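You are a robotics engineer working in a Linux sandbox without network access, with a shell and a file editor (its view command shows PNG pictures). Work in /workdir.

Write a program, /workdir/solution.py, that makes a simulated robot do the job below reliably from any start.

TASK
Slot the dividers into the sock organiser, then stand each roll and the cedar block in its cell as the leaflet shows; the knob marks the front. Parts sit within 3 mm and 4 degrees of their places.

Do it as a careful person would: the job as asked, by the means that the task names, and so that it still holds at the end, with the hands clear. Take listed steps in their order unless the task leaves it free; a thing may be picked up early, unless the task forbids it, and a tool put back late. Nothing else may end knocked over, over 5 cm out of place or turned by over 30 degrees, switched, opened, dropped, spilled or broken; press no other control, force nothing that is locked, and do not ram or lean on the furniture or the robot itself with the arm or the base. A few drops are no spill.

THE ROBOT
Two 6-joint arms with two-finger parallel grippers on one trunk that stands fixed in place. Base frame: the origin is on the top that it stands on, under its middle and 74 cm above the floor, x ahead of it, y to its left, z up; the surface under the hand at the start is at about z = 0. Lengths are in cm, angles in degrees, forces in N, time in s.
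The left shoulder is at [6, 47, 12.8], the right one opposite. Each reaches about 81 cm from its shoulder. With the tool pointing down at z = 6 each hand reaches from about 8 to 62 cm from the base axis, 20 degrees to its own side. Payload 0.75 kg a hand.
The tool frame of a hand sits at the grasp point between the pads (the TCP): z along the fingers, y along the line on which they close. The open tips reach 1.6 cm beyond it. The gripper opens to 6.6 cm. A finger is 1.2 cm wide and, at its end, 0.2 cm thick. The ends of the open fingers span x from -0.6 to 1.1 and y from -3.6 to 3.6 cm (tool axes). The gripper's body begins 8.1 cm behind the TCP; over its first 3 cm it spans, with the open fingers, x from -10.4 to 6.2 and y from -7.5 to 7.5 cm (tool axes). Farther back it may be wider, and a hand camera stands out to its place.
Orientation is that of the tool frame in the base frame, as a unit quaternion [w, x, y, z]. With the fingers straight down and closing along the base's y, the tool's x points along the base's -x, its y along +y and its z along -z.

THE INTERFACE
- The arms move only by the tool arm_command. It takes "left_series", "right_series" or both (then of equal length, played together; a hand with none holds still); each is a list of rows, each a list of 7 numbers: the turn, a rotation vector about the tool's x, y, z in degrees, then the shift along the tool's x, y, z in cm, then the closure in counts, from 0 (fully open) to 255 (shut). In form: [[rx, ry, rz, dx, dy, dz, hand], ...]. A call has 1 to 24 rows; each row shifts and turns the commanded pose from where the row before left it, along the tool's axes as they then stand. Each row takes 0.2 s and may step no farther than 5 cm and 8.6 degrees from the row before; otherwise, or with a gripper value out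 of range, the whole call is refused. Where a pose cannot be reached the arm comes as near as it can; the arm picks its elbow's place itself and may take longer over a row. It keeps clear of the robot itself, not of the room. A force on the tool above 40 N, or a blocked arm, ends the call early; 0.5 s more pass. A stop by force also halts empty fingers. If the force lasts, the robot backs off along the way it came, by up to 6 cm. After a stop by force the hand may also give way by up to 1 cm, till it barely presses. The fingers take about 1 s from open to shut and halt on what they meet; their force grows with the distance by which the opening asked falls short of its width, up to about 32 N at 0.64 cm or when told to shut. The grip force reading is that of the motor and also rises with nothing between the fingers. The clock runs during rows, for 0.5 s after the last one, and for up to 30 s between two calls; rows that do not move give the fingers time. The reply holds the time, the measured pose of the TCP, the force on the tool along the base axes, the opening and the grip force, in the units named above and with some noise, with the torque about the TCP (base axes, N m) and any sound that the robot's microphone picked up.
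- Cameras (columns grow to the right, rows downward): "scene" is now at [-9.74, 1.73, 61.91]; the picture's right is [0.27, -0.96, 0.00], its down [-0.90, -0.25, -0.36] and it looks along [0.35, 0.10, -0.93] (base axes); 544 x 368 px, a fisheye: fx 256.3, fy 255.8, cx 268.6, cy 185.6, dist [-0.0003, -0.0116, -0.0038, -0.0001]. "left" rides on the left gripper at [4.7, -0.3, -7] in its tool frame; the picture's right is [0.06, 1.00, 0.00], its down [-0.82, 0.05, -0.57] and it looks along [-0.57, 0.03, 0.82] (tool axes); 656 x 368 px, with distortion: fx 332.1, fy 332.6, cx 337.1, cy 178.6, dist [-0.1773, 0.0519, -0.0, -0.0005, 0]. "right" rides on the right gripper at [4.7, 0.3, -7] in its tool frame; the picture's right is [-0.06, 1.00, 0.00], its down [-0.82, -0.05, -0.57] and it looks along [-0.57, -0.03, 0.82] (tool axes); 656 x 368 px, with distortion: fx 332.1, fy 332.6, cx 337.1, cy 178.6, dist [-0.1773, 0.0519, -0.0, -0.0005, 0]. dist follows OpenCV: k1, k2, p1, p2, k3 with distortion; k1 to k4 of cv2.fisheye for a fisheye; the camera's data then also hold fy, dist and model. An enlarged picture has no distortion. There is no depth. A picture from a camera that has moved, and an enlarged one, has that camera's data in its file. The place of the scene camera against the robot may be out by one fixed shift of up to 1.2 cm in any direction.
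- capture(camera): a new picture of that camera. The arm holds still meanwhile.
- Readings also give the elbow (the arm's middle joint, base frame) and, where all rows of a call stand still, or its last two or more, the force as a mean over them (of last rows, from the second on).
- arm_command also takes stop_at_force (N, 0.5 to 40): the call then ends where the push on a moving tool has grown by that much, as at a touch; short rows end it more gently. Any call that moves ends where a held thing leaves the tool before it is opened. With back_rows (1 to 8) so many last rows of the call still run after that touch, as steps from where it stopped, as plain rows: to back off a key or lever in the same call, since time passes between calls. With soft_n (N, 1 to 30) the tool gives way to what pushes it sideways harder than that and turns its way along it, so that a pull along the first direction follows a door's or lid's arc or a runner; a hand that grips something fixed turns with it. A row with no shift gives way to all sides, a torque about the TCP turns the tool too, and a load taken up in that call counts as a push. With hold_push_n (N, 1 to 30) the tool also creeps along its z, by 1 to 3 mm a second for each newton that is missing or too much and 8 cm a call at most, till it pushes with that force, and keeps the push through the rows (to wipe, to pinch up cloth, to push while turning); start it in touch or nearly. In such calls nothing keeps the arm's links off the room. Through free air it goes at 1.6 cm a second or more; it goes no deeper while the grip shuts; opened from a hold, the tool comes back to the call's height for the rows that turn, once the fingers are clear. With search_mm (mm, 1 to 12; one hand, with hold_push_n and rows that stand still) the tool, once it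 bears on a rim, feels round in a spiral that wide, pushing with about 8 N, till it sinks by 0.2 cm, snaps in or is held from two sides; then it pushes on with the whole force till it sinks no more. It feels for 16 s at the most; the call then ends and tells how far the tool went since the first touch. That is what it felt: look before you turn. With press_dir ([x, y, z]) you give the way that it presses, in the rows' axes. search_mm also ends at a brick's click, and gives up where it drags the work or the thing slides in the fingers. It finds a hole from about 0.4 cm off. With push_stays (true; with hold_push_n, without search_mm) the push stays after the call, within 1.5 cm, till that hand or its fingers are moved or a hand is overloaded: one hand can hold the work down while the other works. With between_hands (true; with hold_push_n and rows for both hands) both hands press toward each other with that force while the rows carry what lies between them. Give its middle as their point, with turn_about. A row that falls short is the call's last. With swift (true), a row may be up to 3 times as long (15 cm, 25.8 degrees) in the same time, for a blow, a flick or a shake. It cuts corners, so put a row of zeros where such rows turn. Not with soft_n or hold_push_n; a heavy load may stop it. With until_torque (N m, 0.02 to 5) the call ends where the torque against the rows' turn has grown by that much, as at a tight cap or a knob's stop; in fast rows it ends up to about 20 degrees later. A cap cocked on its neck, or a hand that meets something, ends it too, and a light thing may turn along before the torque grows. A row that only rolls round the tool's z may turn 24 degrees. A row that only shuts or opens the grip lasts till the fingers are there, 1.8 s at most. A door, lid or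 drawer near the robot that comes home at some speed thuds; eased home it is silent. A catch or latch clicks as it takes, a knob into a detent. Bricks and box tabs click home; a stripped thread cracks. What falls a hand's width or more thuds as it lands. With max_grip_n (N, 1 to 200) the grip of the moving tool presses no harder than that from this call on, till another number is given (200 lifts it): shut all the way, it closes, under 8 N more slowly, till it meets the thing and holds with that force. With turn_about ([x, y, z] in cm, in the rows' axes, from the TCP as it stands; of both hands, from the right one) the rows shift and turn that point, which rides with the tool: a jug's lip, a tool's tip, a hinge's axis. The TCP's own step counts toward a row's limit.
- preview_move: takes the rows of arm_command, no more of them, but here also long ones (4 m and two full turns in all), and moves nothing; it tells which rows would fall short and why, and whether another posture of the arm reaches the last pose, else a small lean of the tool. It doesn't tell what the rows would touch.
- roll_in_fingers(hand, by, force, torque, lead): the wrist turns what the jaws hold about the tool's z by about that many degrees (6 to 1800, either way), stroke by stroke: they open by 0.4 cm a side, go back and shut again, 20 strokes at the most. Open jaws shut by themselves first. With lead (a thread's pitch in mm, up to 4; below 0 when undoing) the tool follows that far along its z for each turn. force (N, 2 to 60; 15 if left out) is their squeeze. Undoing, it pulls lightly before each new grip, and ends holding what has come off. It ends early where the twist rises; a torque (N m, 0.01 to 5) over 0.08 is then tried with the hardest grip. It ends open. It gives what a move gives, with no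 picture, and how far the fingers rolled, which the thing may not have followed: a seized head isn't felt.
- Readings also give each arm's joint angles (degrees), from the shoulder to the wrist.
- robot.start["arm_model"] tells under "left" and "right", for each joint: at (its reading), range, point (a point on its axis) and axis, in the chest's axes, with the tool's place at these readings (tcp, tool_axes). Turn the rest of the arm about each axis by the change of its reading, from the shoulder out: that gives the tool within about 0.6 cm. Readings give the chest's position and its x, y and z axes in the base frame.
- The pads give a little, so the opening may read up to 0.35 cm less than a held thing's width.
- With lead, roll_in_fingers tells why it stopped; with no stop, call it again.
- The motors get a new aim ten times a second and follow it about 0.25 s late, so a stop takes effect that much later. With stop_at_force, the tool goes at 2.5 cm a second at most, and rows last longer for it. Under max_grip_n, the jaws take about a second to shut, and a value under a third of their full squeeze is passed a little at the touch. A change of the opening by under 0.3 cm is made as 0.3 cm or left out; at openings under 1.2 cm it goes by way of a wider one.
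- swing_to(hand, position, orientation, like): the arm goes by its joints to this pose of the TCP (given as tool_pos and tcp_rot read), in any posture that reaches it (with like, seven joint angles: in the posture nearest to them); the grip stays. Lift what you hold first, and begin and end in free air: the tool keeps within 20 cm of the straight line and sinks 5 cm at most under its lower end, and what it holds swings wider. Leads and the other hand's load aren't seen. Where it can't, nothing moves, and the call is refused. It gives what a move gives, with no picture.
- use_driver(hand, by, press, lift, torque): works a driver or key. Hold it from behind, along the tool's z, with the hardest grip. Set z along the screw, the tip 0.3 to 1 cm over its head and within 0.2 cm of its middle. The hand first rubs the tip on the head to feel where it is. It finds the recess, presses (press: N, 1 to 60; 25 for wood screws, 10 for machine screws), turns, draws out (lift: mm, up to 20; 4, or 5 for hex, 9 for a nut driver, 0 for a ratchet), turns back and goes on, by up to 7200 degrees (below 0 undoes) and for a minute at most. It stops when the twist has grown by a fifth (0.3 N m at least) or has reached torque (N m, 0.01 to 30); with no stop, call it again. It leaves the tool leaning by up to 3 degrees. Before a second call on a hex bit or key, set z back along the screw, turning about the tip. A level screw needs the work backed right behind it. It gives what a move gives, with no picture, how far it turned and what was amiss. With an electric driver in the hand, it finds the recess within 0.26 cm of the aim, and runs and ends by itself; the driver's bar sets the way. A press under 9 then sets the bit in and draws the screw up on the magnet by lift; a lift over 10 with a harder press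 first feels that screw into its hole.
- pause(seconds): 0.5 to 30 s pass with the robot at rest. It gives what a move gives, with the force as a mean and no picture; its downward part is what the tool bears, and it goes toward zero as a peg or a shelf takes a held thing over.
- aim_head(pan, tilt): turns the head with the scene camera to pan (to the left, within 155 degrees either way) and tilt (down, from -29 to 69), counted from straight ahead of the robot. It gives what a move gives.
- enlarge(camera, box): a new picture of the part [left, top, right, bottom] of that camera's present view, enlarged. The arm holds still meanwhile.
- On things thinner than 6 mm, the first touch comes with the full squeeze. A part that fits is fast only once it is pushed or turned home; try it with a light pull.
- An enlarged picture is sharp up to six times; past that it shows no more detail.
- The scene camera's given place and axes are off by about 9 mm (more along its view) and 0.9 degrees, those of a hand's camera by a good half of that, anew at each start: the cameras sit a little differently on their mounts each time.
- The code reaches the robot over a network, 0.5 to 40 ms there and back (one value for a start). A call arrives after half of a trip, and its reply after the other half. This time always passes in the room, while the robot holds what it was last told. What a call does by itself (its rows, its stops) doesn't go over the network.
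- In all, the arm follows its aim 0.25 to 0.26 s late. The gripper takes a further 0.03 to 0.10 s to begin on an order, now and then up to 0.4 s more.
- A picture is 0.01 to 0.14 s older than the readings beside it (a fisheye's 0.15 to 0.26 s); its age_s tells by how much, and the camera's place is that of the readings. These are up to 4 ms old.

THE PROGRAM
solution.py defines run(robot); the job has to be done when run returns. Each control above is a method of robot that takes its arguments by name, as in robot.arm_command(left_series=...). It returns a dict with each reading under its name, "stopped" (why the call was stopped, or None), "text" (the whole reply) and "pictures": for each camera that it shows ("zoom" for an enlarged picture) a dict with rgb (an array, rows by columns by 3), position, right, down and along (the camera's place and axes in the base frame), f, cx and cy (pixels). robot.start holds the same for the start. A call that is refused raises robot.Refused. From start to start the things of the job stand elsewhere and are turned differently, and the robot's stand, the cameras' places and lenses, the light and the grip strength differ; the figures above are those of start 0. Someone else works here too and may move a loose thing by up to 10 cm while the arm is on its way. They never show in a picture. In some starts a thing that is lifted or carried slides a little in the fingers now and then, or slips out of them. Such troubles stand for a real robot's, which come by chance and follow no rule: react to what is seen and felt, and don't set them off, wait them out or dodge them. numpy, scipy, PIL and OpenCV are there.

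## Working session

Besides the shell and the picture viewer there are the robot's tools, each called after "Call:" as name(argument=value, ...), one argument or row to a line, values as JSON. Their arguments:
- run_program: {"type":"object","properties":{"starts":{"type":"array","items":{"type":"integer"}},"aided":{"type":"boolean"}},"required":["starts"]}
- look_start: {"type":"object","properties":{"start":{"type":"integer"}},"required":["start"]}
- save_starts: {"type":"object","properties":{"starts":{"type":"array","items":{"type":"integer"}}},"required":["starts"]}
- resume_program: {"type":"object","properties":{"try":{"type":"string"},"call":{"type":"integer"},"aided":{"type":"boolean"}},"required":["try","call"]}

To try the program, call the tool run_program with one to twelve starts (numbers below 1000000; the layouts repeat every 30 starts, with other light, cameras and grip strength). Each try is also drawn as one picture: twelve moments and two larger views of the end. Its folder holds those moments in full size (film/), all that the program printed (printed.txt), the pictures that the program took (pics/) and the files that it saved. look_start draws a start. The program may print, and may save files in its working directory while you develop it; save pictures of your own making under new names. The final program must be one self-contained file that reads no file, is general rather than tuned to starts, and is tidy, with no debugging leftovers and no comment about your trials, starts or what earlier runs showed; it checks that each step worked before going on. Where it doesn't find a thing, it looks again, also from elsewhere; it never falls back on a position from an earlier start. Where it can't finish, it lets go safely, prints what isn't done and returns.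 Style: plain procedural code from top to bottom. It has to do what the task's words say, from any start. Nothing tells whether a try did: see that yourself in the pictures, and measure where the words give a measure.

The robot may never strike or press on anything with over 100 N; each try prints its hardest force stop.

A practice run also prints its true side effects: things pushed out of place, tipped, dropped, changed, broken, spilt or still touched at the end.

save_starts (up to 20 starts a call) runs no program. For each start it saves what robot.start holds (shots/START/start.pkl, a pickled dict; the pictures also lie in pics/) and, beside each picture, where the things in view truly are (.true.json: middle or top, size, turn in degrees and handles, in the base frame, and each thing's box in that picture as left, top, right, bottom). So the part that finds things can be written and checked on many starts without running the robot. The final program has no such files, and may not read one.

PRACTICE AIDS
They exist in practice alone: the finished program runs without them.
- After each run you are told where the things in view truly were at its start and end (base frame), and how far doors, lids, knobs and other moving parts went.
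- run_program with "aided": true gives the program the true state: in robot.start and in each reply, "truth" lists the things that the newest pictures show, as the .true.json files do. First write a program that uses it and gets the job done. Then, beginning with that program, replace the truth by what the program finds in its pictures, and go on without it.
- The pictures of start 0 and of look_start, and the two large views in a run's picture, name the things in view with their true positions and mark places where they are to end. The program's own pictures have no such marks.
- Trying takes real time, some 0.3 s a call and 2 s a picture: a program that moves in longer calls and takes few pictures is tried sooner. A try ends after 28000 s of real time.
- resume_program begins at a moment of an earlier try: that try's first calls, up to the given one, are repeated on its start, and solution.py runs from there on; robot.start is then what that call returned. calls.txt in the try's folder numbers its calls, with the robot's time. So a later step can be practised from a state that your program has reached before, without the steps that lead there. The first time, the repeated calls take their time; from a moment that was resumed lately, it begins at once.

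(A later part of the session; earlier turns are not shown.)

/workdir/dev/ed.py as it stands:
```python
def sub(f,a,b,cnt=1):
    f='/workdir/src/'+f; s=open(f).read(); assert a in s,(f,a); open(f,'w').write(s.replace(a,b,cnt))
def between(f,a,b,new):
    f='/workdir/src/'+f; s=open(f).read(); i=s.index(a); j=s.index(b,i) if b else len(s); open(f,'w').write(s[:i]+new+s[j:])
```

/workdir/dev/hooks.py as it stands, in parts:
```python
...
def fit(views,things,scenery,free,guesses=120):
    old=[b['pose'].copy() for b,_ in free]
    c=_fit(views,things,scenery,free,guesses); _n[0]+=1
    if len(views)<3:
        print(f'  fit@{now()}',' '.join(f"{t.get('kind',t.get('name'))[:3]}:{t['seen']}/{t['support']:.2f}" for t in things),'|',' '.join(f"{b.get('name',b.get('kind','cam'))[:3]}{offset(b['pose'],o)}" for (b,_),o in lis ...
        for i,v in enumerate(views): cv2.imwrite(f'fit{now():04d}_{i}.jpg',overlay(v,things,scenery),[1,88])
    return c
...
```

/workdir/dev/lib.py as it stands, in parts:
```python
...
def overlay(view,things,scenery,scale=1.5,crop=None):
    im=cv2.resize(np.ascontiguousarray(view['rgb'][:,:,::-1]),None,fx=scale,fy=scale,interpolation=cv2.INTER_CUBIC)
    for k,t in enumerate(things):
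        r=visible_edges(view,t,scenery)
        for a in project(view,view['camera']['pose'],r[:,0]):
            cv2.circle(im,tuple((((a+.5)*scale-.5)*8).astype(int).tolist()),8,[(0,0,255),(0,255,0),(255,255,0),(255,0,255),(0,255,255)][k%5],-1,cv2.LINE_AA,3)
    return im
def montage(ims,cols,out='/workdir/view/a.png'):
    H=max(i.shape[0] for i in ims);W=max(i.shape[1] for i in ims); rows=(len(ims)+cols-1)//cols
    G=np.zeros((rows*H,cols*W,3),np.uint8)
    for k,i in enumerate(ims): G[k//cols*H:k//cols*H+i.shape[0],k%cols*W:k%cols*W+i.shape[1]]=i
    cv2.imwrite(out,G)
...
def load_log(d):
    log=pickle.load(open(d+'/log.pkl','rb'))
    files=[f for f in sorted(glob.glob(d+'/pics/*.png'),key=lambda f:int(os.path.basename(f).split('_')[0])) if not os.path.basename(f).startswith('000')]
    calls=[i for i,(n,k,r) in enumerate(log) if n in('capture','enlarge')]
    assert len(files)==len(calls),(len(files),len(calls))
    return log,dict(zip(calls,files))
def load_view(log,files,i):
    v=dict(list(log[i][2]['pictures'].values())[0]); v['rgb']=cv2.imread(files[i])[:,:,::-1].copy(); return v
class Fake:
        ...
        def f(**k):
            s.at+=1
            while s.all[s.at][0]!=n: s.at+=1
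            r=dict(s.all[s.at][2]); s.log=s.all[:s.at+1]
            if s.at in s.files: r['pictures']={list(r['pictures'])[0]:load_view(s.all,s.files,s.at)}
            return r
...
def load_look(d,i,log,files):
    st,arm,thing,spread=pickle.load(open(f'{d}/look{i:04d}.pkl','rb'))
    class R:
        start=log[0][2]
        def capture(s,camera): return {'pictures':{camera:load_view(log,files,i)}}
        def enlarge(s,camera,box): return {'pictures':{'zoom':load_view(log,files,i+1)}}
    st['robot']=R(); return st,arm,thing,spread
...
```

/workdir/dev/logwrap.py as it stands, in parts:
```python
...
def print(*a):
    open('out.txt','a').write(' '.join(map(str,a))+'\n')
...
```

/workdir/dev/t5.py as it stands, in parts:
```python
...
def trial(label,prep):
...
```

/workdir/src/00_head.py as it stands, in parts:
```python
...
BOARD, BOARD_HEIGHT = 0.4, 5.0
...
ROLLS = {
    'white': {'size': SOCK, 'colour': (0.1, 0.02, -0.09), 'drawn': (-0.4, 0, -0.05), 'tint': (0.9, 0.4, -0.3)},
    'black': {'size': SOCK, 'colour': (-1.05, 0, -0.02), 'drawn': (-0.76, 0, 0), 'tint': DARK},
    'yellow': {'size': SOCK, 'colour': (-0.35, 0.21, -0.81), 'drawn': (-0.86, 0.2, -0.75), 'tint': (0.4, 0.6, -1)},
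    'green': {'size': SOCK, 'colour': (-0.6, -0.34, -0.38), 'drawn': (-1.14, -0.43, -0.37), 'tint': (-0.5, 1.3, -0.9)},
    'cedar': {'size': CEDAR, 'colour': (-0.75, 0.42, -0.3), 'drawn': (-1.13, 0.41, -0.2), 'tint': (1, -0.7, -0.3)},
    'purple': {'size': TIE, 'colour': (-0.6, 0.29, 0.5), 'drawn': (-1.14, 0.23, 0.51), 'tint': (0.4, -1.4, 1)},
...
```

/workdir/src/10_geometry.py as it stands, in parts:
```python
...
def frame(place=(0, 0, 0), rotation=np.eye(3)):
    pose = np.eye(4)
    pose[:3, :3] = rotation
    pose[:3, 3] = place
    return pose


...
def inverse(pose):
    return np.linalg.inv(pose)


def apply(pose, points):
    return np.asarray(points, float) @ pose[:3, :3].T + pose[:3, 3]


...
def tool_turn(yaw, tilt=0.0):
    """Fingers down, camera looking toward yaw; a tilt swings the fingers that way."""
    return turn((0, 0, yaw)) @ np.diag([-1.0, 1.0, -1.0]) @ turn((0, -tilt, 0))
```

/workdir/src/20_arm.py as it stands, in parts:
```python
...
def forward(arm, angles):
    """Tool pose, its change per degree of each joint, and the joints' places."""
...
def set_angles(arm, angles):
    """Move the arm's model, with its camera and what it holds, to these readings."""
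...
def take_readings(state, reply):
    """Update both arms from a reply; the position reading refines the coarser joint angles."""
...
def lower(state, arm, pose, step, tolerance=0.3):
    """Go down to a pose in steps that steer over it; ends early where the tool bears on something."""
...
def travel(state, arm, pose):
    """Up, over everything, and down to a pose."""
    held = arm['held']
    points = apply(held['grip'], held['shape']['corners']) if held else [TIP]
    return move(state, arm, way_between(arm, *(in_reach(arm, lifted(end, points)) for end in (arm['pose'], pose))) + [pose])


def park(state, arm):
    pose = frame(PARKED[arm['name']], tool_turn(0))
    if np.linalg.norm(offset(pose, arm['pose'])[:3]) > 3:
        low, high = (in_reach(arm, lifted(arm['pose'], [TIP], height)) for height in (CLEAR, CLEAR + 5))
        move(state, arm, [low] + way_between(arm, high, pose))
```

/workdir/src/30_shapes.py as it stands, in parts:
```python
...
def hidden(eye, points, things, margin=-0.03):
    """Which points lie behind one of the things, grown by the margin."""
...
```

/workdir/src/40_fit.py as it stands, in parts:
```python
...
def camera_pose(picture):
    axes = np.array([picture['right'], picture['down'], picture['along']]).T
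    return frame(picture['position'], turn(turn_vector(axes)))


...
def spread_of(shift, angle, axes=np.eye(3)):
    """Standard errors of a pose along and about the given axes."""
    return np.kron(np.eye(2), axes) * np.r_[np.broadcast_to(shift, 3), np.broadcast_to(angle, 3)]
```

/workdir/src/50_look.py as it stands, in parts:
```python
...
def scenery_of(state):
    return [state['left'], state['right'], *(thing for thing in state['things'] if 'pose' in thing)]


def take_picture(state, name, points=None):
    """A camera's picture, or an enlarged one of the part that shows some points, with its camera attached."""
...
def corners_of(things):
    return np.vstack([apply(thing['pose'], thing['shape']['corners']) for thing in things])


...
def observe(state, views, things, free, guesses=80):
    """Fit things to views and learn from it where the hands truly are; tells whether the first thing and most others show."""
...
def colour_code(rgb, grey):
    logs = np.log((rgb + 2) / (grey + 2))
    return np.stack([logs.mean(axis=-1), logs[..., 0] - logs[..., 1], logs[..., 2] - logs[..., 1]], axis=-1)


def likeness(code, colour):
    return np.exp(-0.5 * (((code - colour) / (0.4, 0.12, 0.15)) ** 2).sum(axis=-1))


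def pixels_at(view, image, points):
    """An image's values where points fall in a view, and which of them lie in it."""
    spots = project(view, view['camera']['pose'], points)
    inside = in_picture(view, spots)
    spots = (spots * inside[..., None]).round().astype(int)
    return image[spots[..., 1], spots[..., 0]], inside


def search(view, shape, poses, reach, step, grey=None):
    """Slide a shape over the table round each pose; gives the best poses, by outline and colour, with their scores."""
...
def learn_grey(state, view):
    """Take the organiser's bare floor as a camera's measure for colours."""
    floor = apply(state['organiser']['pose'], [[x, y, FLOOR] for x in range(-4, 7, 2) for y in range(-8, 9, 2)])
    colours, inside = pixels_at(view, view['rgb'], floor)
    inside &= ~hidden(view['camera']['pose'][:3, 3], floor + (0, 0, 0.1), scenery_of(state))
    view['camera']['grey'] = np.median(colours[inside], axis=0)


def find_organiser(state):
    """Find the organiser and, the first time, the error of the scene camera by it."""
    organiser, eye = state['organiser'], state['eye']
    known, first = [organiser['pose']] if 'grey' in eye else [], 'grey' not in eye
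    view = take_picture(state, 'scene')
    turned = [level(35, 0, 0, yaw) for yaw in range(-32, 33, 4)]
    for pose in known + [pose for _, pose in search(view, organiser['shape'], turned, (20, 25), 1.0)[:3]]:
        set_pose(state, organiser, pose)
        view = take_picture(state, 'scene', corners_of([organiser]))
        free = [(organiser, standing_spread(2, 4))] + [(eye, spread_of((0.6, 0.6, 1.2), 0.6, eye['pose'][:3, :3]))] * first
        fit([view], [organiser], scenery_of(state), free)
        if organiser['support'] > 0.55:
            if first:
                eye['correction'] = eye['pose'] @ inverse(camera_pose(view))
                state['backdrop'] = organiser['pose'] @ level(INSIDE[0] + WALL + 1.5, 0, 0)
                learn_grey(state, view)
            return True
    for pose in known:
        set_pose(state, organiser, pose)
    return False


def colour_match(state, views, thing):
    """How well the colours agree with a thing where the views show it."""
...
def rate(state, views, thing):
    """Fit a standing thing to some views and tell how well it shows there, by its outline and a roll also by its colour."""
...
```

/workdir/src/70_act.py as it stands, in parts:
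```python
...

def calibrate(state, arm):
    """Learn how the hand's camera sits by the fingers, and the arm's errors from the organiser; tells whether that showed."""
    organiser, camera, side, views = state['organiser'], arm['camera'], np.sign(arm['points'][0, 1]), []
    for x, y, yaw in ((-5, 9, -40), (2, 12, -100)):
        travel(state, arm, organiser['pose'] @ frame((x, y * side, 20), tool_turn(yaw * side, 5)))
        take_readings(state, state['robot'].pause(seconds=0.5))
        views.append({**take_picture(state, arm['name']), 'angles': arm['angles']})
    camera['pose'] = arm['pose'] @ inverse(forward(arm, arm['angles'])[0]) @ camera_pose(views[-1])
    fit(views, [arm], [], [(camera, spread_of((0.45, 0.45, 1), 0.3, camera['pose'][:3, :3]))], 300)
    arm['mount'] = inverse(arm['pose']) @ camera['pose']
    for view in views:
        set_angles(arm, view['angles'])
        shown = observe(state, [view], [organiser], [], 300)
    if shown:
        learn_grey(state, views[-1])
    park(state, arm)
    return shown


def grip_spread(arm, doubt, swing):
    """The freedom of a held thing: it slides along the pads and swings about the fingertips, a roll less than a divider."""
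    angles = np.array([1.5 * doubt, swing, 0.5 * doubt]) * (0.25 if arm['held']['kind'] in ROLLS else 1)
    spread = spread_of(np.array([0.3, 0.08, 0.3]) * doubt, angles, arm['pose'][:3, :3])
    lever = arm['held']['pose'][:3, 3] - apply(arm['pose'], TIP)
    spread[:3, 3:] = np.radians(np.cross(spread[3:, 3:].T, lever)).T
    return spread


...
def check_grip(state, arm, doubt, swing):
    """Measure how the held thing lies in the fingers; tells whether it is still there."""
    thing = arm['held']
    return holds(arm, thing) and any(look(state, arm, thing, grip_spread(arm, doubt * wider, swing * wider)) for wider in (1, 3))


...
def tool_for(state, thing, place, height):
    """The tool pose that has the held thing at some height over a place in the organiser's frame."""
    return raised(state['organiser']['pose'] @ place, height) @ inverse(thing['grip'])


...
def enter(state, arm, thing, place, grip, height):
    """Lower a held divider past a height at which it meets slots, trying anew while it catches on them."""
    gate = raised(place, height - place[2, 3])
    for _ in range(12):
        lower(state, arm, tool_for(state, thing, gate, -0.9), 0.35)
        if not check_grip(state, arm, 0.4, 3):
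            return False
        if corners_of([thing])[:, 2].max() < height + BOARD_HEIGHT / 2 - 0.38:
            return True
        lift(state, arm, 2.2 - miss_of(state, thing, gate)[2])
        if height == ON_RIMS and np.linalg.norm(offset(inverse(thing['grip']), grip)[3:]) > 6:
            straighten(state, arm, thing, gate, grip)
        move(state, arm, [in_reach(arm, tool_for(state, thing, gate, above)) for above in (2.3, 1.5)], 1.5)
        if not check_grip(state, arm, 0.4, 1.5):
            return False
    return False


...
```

```bash
cd /workdir && cat > /tmp/c.py <<'EOF'
exec(open('dev/lib.py').read())
d='runs/030_start100'; log,files=load_log(d)
i=sorted(int(f[-8:-4]) for f in glob.glob(d+'/look*.pkl'))[-1]
st,arm,thing,sp=load_look(d,i,log,files)
take_readings(st,next(r for n,k,r in log[::-1] if n=='arm_command'))
ks=sorted(files)[-4:]; views=[]
for k in ks:
    v=load_view(log,files,k); v['camera']={'pose':st['eye']['correction']@camera_pose(v),'grey':st['eye']['grey']}; views.append(v)
print(thing['kind'],st['eye']['grey'])
print(rate(st,views,thing),thing['support'],thing['seen'],colour_match(st,views,thing))
v=views[0]; pr=apply(thing['pose'],thing['shape']['probes']); c,ins=pixels_at(v,cv2.blur(v['rgb'].astype(np.float32),(5,5)),pr)
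print(c,colour_code(c,st['eye']['grey']),hidden(v['camera']['pose'][:3,3],pr,[o for o in scenery_of(st) if o is not thing],0.1))
montage([overlay(v,[thing],scenery_of(st),1.6)],1)
EOF
python /tmp/c.py
```

```text
cedar [119.5 124.5 130.5]
0.2803171273685318 0.58689624 64 0.13267399467258761
[[122.44  94.36  84.48]
 [126.44  98.84  89.28]
 [123.4   95.76  86.76]
 [133.12 100.92  89.72]
 [116.48  93.48  86.32]
 [112.64  90.36  83.72]
 [126.16  96.16  85.28]
 [121.2   92.72  82.68]] [[-0.22  0.3  -0.15]
 [-0.18  0.28 -0.15]
 [-0.21  0.29 -0.14]
 [-0.16  0.31 -0.16]
 [-0.24  0.26 -0.12]
 [-0.27  0.26 -0.12]
 [-0.21  0.31 -0.16]
 [-0.24  0.3  -0.16]] [False False False False False False False False]
```

View /workdir/view/a.png

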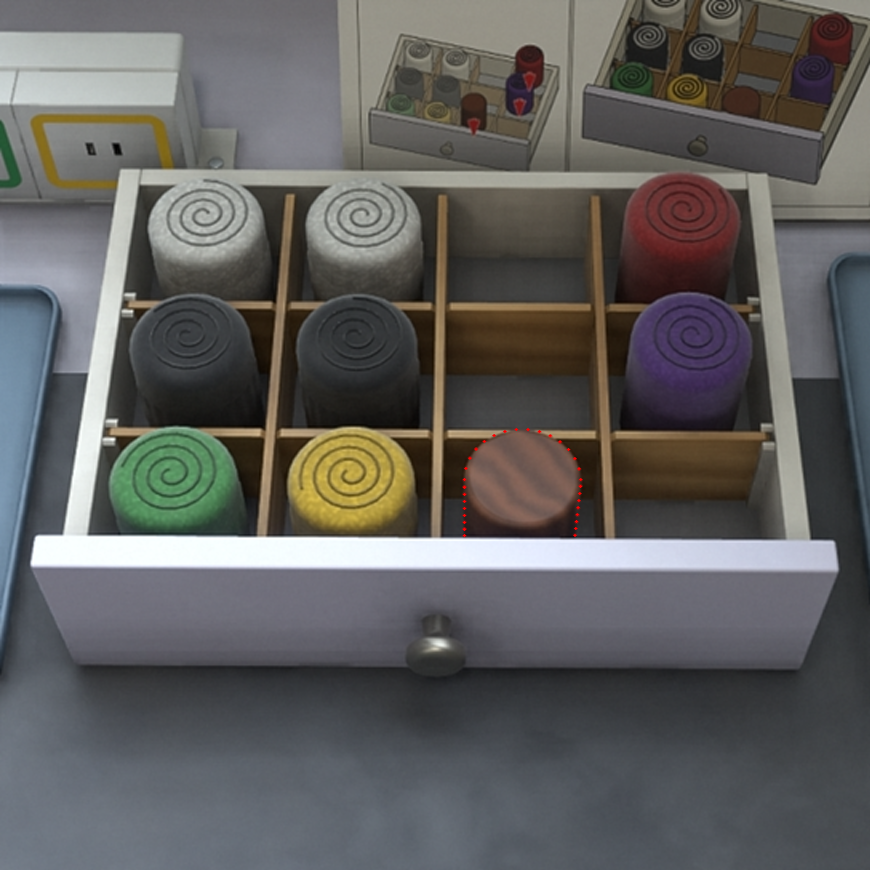

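```bash
cd /workdir && cat > dev/col.py <<'EOF'
exec(open('dev/lib.py').read())
out={}
for d in sorted(glob.glob('runs/02[5678]_start*'))+['runs/030_start100']:
    log,files=load_log(d); looks=sorted(int(f[-8:-4]) for f in glob.glob(d+'/look*.pkl'))
    for tag,i,ks in (('end',looks[-1],sorted(files)[-4:]),('start',looks[0],sorted(files)[2:6])):
        st,arm,thing,sp=load_look(d,i,log,files)
        take_readings(st,next(r for n,k,r in log[:ks[0]][::-1] if n=='arm_command'))
        views=[]
        for k in ks:
            v=load_view(log,files,k); v['camera']={'pose':st['eye']['correction']@camera_pose(v),'grey':st['eye']['grey']}; views.append(v)
        for t in st['things']:
            if t['kind'] in ROLLS and 'pose' in t:
                cs=[]
                for v in views:
                    pr=apply(t['pose'],t['shape']['probes']); c,ins=pixels_at(v,cv2.blur(v['rgb'].astype(np.float32),(5,5)),pr)
                    ins&=~hidden(v['camera']['pose'][:3,3],pr,[o for o in scenery_of(st) if o is not t],0.1); cs+=list(colour_code(c[ins],st['eye']['grey']))
                if cs: out.setdefault((t['kind'],tag),[]).append((d[5:],np.array(cs)))
pickle.dump(out,open('/tmp/col.pkl','wb'))
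for (k,tag),v in sorted(out.items()):
    m=np.array([np.median(c,0) for _,c in v]); s=sorted(likeness(c,ROLLS[k]['colour']).mean().round(2) for _,c in v)
    print(k,tag,len(v),'lo',m.min(0),'med',np.median(m,0),'hi',m.max(0),'model',ROLLS[k]['colour'],np.array(s[:4]))
EOF
python dev/col.py
```

```text
black end 58 lo [-1.21 -0.01 -0.06] med [-0.87  0.01 -0.03] hi [ 0.28  0.04 -0.  ] model (-1.05, 0, -0.02) [0.01 0.46 0.65 0.67]
black start 58 lo [-1.21 -0.02 -0.05] med [-0.99  0.01 -0.03] hi [-0.88  0.03 -0.01] model (-1.05, 0, -0.02) [0.83 0.87 0.88 0.88]
cedar end 29 lo [-0.84  0.29 -0.32] med [-0.5   0.37 -0.25] hi [-0.22  0.43 -0.15] model (-0.75, 0.42, -0.3) [0.13 0.26 0.29 0.58]
cedar start 29 lo [-0.79  0.4  -0.32] med [-0.68  0.42 -0.3 ] hi [-0.66  0.44 -0.28] model (-0.75, 0.42, -0.3) [0.93 0.94 0.94 0.95]
green end 29 lo [-0.72 -0.44 -0.48] med [-0.5  -0.42 -0.45] hi [ 0.01 -0.35 -0.39] model (-0.6, -0.34, -0.38) [0.25 0.44 0.45 0.52]
green start 29 lo [-0.71 -0.39 -0.43] med [-0.56 -0.36 -0.4 ] hi [-0.5  -0.33 -0.39] model (-0.6, -0.34, -0.38) [0.76 0.78 0.79 0.8 ]
purple end 29 lo [-0.64  0.24  0.43] med [-0.49  0.26  0.46] hi [-0.44  0.28  0.48] model (-0.6, 0.29, 0.5) [0.81 0.83 0.84 0.85]
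purple start 29 lo [-0.64  0.26  0.45] med [-0.53  0.27  0.48] hi [-0.47  0.29  0.5 ] model (-0.6, 0.29, 0.5) [0.87 0.88 0.88 0.89]
red end 28 lo [-0.75  0.7  -0.05] med [-0.62  0.75 -0.04] hi [-0.58  0.78 -0.02] model (-0.65, 0.78, -0.03) [0.63 0.66 0.68 0.7 ]
red start 29 lo [-0.75  0.74 -0.05] med [-0.63  0.77 -0.03] hi [-0.6   0.81 -0.02] model (-0.65, 0.78, -0.03) [0.74 0.76 0.76 0.79]
white end 58 lo [-0.12  0.02 -0.1 ] med [ 0.19  0.02 -0.08] hi [ 0.3   0.04 -0.07] model (0.1, 0.02, -0.09) [0.86 0.87 0.89 0.89]
white start 58 lo [-0.03  0.01 -0.11] med [ 0.09  0.02 -0.08] hi [ 0.16  0.04 -0.07] model (0.1, 0.02, -0.09) [0.94 0.95 0.96 0.96]
yellow end 29 lo [-0.41  0.18 -0.92] med [-0.22  0.19 -0.87] hi [ 0.02  0.22 -0.78] model (-0.35, 0.21, -0.81) [0.57 0.61 0.66 0.68]
yellow start 29 lo [-0.44  0.18 -0.88] med [-0.33  0.2  -0.82] hi [-0.26  0.21 -0.78] model (-0.35, 0.21, -0.81) [0.76 0.76 0.78 0.79]
```

```bash
cd /workdir && python - <<'EOF'
exec(open('dev/ed.py').read())
sub('src/00_head.py',"'colour': (-0.75, 0.42, -0.3)","'colour': (-0.55, 0.37, -0.25)")
sub('src/00_head.py',"'colour': (-0.6, -0.34, -0.38)","'colour': (-0.5, -0.38, -0.42)")
sub('src/00_head.py',"'colour': (-1.05, 0, -0.02)","'colour': (-1.0, 0, -0.02)")
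s=open('src/70_act.py').read()
a=s.index('def calibrate'); b=s.index('def grip_spread')
s=s[:a]+'''def find_mount(arm, views):
    """Learn how the hand's camera sits from the outlines of the fingers; tells whether both of them showed."""
    camera, trials = arm['camera'], []
    given = arm['pose'] @ inverse(forward(arm, arm['angles'])[0]) @ camera_pose(views[-1])
    for doubt in (0.45, 0.7, 1):
        camera['pose'] = given
        fit(views, [arm], [], [(camera, spread_of((doubt, doubt, 2 * doubt), 0.3, given[:3, :3]))], 3000)
        trials.append((arm['support'], inverse(arm['pose']) @ camera['pose']))
    support, arm['mount'] = max(trials, key=lambda trial: trial[0])
    return support > 0.55


def calibrate(state, arm):
    """Learn where the hand's camera is, and the arm's errors from the organiser; tells whether that worked."""
    organiser, side, views = state['organiser'], np.sign(arm['points'][0, 1]), []
    for x, y, yaw in ((-5, 9, -40), (2, 12, -100)):
        travel(state, arm, organiser['pose'] @ frame((x, y * side, 20), tool_turn(yaw * side, 5)))
        take_readings(state, state['robot'].pause(seconds=0.5))
        views.append({**take_picture(state, arm['name']), 'angles': arm['angles']})
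    shown = find_mount(arm, views)
    for view in views if shown else []:
        set_angles(arm, view['angles'])
        shown = observe(state, [view], [organiser], [], 1000)
    if shown:
        learn_grey(state, views[-1])
    park(state, arm)
    return shown


'''+s[b:]
old='''        lower(state, arm, tool_for(state, thing, gate, -0.9), 0.35)
        if not check_grip(state, arm, 0.4, 3):
            return False
        if corners_of([thing])[:, 2].max() < height + BOARD_HEIGHT / 2 - 0.38:
            return True
'''
new='''        for depth, least in ((0.9, 0.38), (1.8, 1.0)):
            lower(state, arm, tool_for(state, thing, gate, -depth), 0.35)
            if not check_grip(state, arm, 0.4, 3):
                return False
            if corners_of([thing])[:, 2].max() > height + BOARD_HEIGHT / 2 - least:
                break
        else:
            return True
'''
assert old in s
s=s.replace(old,new)
open('src/70_act.py','w').write(s)
EOF
python - <<'EOF'
import glob,re
a=[];b=[];c=[]
for f in glob.glob('/workdir/runs/0[23]*_start*/out.txt'):
    L=[l for l in open(f) if re.match(r'  fit@\d+ org:',l)]
    s=[float(re.search(r'org:\d+/([\d.]+)',l)[1]) for l in L[:5]]
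    a.append((s[0],f[14:-8])); b+= [(x,f[14:-8]) for x in s[1:5]]
print(sorted(a)[:5]); print(sorted(b)[:8])
EOF
```

```text
[(0.78, '027_start32'), (0.78, '028_start32'), (0.79, '024_start2'), (0.79, '025_start5'), (0.79, '027_start33')]
[(0.58, '030_start103'), (0.7, '027_start35'), (0.71, '022_start20'), (0.72, '022_start15'), (0.72, '025_start24'), (0.73, '027_start38'), (0.74, '025_start22'), (0.74, '025_start27')]Traceback (most recent call last):
  File "<stdin>", line 2, in <module>
  File "<string>", line 2, in sub
FileNotFoundError: [Errno 2] No such file or directory: '/workdir/src/src/00_head.py'
```

```bash
cd /workdir && python - <<'EOF'
exec(open('dev/ed.py').read())
sub('00_head.py',"'colour': (-0.75, 0.42, -0.3)","'colour': (-0.55, 0.37, -0.25)")
sub('00_head.py',"'colour': (-0.6, -0.34, -0.38)","'colour': (-0.5, -0.38, -0.42)")
sub('00_head.py',"'colour': (-1.05, 0, -0.02)","'colour': (-1.0, 0, -0.02)")
s=open('src/70_act.py').read()
a=s.index('def calibrate'); b=s.index('def grip_spread')
s=s[:a]+'''def find_mount(arm, views):
    """Learn how the hand's camera sits from the outlines of the fingers; tells whether both of them showed."""
    camera, trials = arm['camera'], []
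    given = arm['pose'] @ inverse(forward(arm, arm['angles'])[0]) @ camera_pose(views[-1])
    for doubt in (0.45, 0.7, 1):
        camera['pose'] = given
        fit(views, [arm], [], [(camera, spread_of((doubt, doubt, 2 * doubt), 0.3, given[:3, :3]))], 3000)
        trials.append((arm['support'], inverse(arm['pose']) @ camera['pose']))
    support, arm['mount'] = max(trials, key=lambda trial: trial[0])
    return support > 0.55


def calibrate(state, arm):
    """Learn where the hand's camera is, and the arm's errors from the organiser; tells whether that worked."""
    organiser, side, views = state['organiser'], np.sign(arm['points'][0, 1]), []
    for x, y, yaw in ((-5, 9, -40), (2, 12, -100)):
        travel(state, arm, organiser['pose'] @ frame((x, y * side, 20), tool_turn(yaw * side, 5)))
        take_readings(state, state['robot'].pause(seconds=0.5))
        views.append({**take_picture(state, arm['name']), 'angles': arm['angles']})
    shown = find_mount(arm, views)
    for view in views if shown else []:
        set_angles(arm, view['angles'])
        shown = observe(state, [view], [organiser], [], 1000)
    if shown:
        learn_grey(state, views[-1])
    park(state, arm)
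    return shown


'''+s[b:]
old='''        lower(state, arm, tool_for(state, thing, gate, -0.9), 0.35)
        if not check_grip(state, arm, 0.4, 3):
            return False
        if corners_of([thing])[:, 2].max() < height + BOARD_HEIGHT / 2 - 0.38:
            return True
'''
new='''        for depth, least in ((0.9, 0.38), (1.8, 1.0)):
            lower(state, arm, tool_for(state, thing, gate, -depth), 0.35)
            if not check_grip(state, arm, 0.4, 3):
                return False
            if corners_of([thing])[:, 2].max() > height + BOARD_HEIGHT / 2 - least:
                break
        else:
            return True
'''
assert old in s
s=s.replace(old,new)
open('src/70_act.py','w').write(s)
sub('50_look.py',"fit([view], [organiser], scenery_of(state), free)","fit([view], [organiser], scenery_of(state), free, 500)")
EOF
python dev/col.py | grep -E 'cedar|green|black' | cut -d' ' -f1,2,20-; diff -r old/src_028 src | head -90; ./build.sh dev/logwrap.py dev/hooks.py
```

```text
black end ] model (-1.0, 0, -0.02) [0.01 0.53 0.72 0.73]
black start 0, -0.02) [0.78 0.82 0.85 0.87]
cedar end model (-0.55, 0.37, -0.25) [0.43 0.59 0.64 0.67]
cedar start -0.28] model (-0.55, 0.37, -0.25) [0.66 0.7  0.7  0.72]
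green end -0.38, -0.42) [0.42 0.65 0.68 0.72]
green start -0.38, -0.42) [0.76 0.76 0.77 0.8 ]
diff -r old/src_028/00_head.py src/00_head.py
55c55
<     'black': {'size': SOCK, 'colour': (-1.05, 0, -0.02), 'drawn': (-0.76, 0, 0), 'tint': DARK},
---
>     'black': {'size': SOCK, 'colour': (-1.0, 0, -0.02), 'drawn': (-0.76, 0, 0), 'tint': DARK},
57,58c57,58
<     'green': {'size': SOCK, 'colour': (-0.6, -0.34, -0.38), 'drawn': (-1.14, -0.43, -0.37), 'tint': (-0.5, 1.3, -0.9)},
<     'cedar': {'size': CEDAR, 'colour': (-0.75, 0.42, -0.3), 'drawn': (-1.13, 0.41, -0.2), 'tint': (1, -0.7, -0.3)},
---
>     'green': {'size': SOCK, 'colour': (-0.5, -0.38, -0.42), 'drawn': (-1.14, -0.43, -0.37), 'tint': (-0.5, 1.3, -0.9)},
>     'cedar': {'size': CEDAR, 'colour': (-0.55, 0.37, -0.25), 'drawn': (-1.13, 0.41, -0.2), 'tint': (1, -0.7, -0.3)},
diff -r old/src_028/50_look.py src/50_look.py
182c182
<         fit([view], [organiser], scenery_of(state), free)
---
>         fit([view], [organiser], scenery_of(state), free, 500)
diff -r old/src_028/70_act.py src/70_act.py
2a3,14
> def find_mount(arm, views):
>     """Learn how the hand's camera sits from the outlines of the fingers; tells whether both of them showed."""
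>     camera, trials = arm['camera'], []
>     given = arm['pose'] @ inverse(forward(arm, arm['angles'])[0]) @ camera_pose(views[-1])
>     for doubt in (0.45, 0.7, 1):
>         camera['pose'] = given
>         fit(views, [arm], [], [(camera, spread_of((doubt, doubt, 2 * doubt), 0.3, given[:3, :3]))], 3000)
>         trials.append((arm['support'], inverse(arm['pose']) @ camera['pose']))
>     support, arm['mount'] = max(trials, key=lambda trial: trial[0])
>     return support > 0.55
> 
> 
4,5c16,17
<     """Learn how the hand's camera sits by the fingers, and the arm's errors from the organiser; tells whether that showed."""
<     organiser, camera, side, views = state['organiser'], arm['camera'], np.sign(arm['points'][0, 1]), []
---
>     """Learn where the hand's camera is, and the arm's errors from the organiser; tells whether that worked."""
>     organiser, side, views = state['organiser'], np.sign(arm['points'][0, 1]), []
10,13c22,23
<     camera['pose'] = arm['pose'] @ inverse(forward(arm, arm['angles'])[0]) @ camera_pose(views[-1])
<     fit(views, [arm], [], [(camera, spread_of((0.45, 0.45, 1), 0.3, camera['pose'][:3, :3]))], 300)
<     arm['mount'] = inverse(arm['pose']) @ camera['pose']
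<     for view in views:
---
>     shown = find_mount(arm, views)
>     for view in views if shown else []:
15c25
<         shown = observe(state, [view], [organiser], [], 300)
---
>         shown = observe(state, [view], [organiser], [], 1000)
136,139c146,152
<         lower(state, arm, tool_for(state, thing, gate, -0.9), 0.35)
<         if not check_grip(state, arm, 0.4, 3):
<             return False
<         if corners_of([thing])[:, 2].max() < height + BOARD_HEIGHT / 2 - 0.38:
---
>         for depth, least in ((0.9, 0.38), (1.8, 1.0)):
>             lower(state, arm, tool_for(state, thing, gate, -depth), 0.35)
>             if not check_grip(state, arm, 0.4, 3):
>                 return False
>             if corners_of([thing])[:, 2].max() > height + BOARD_HEIGHT / 2 - least:
>                 break
>         else:
```

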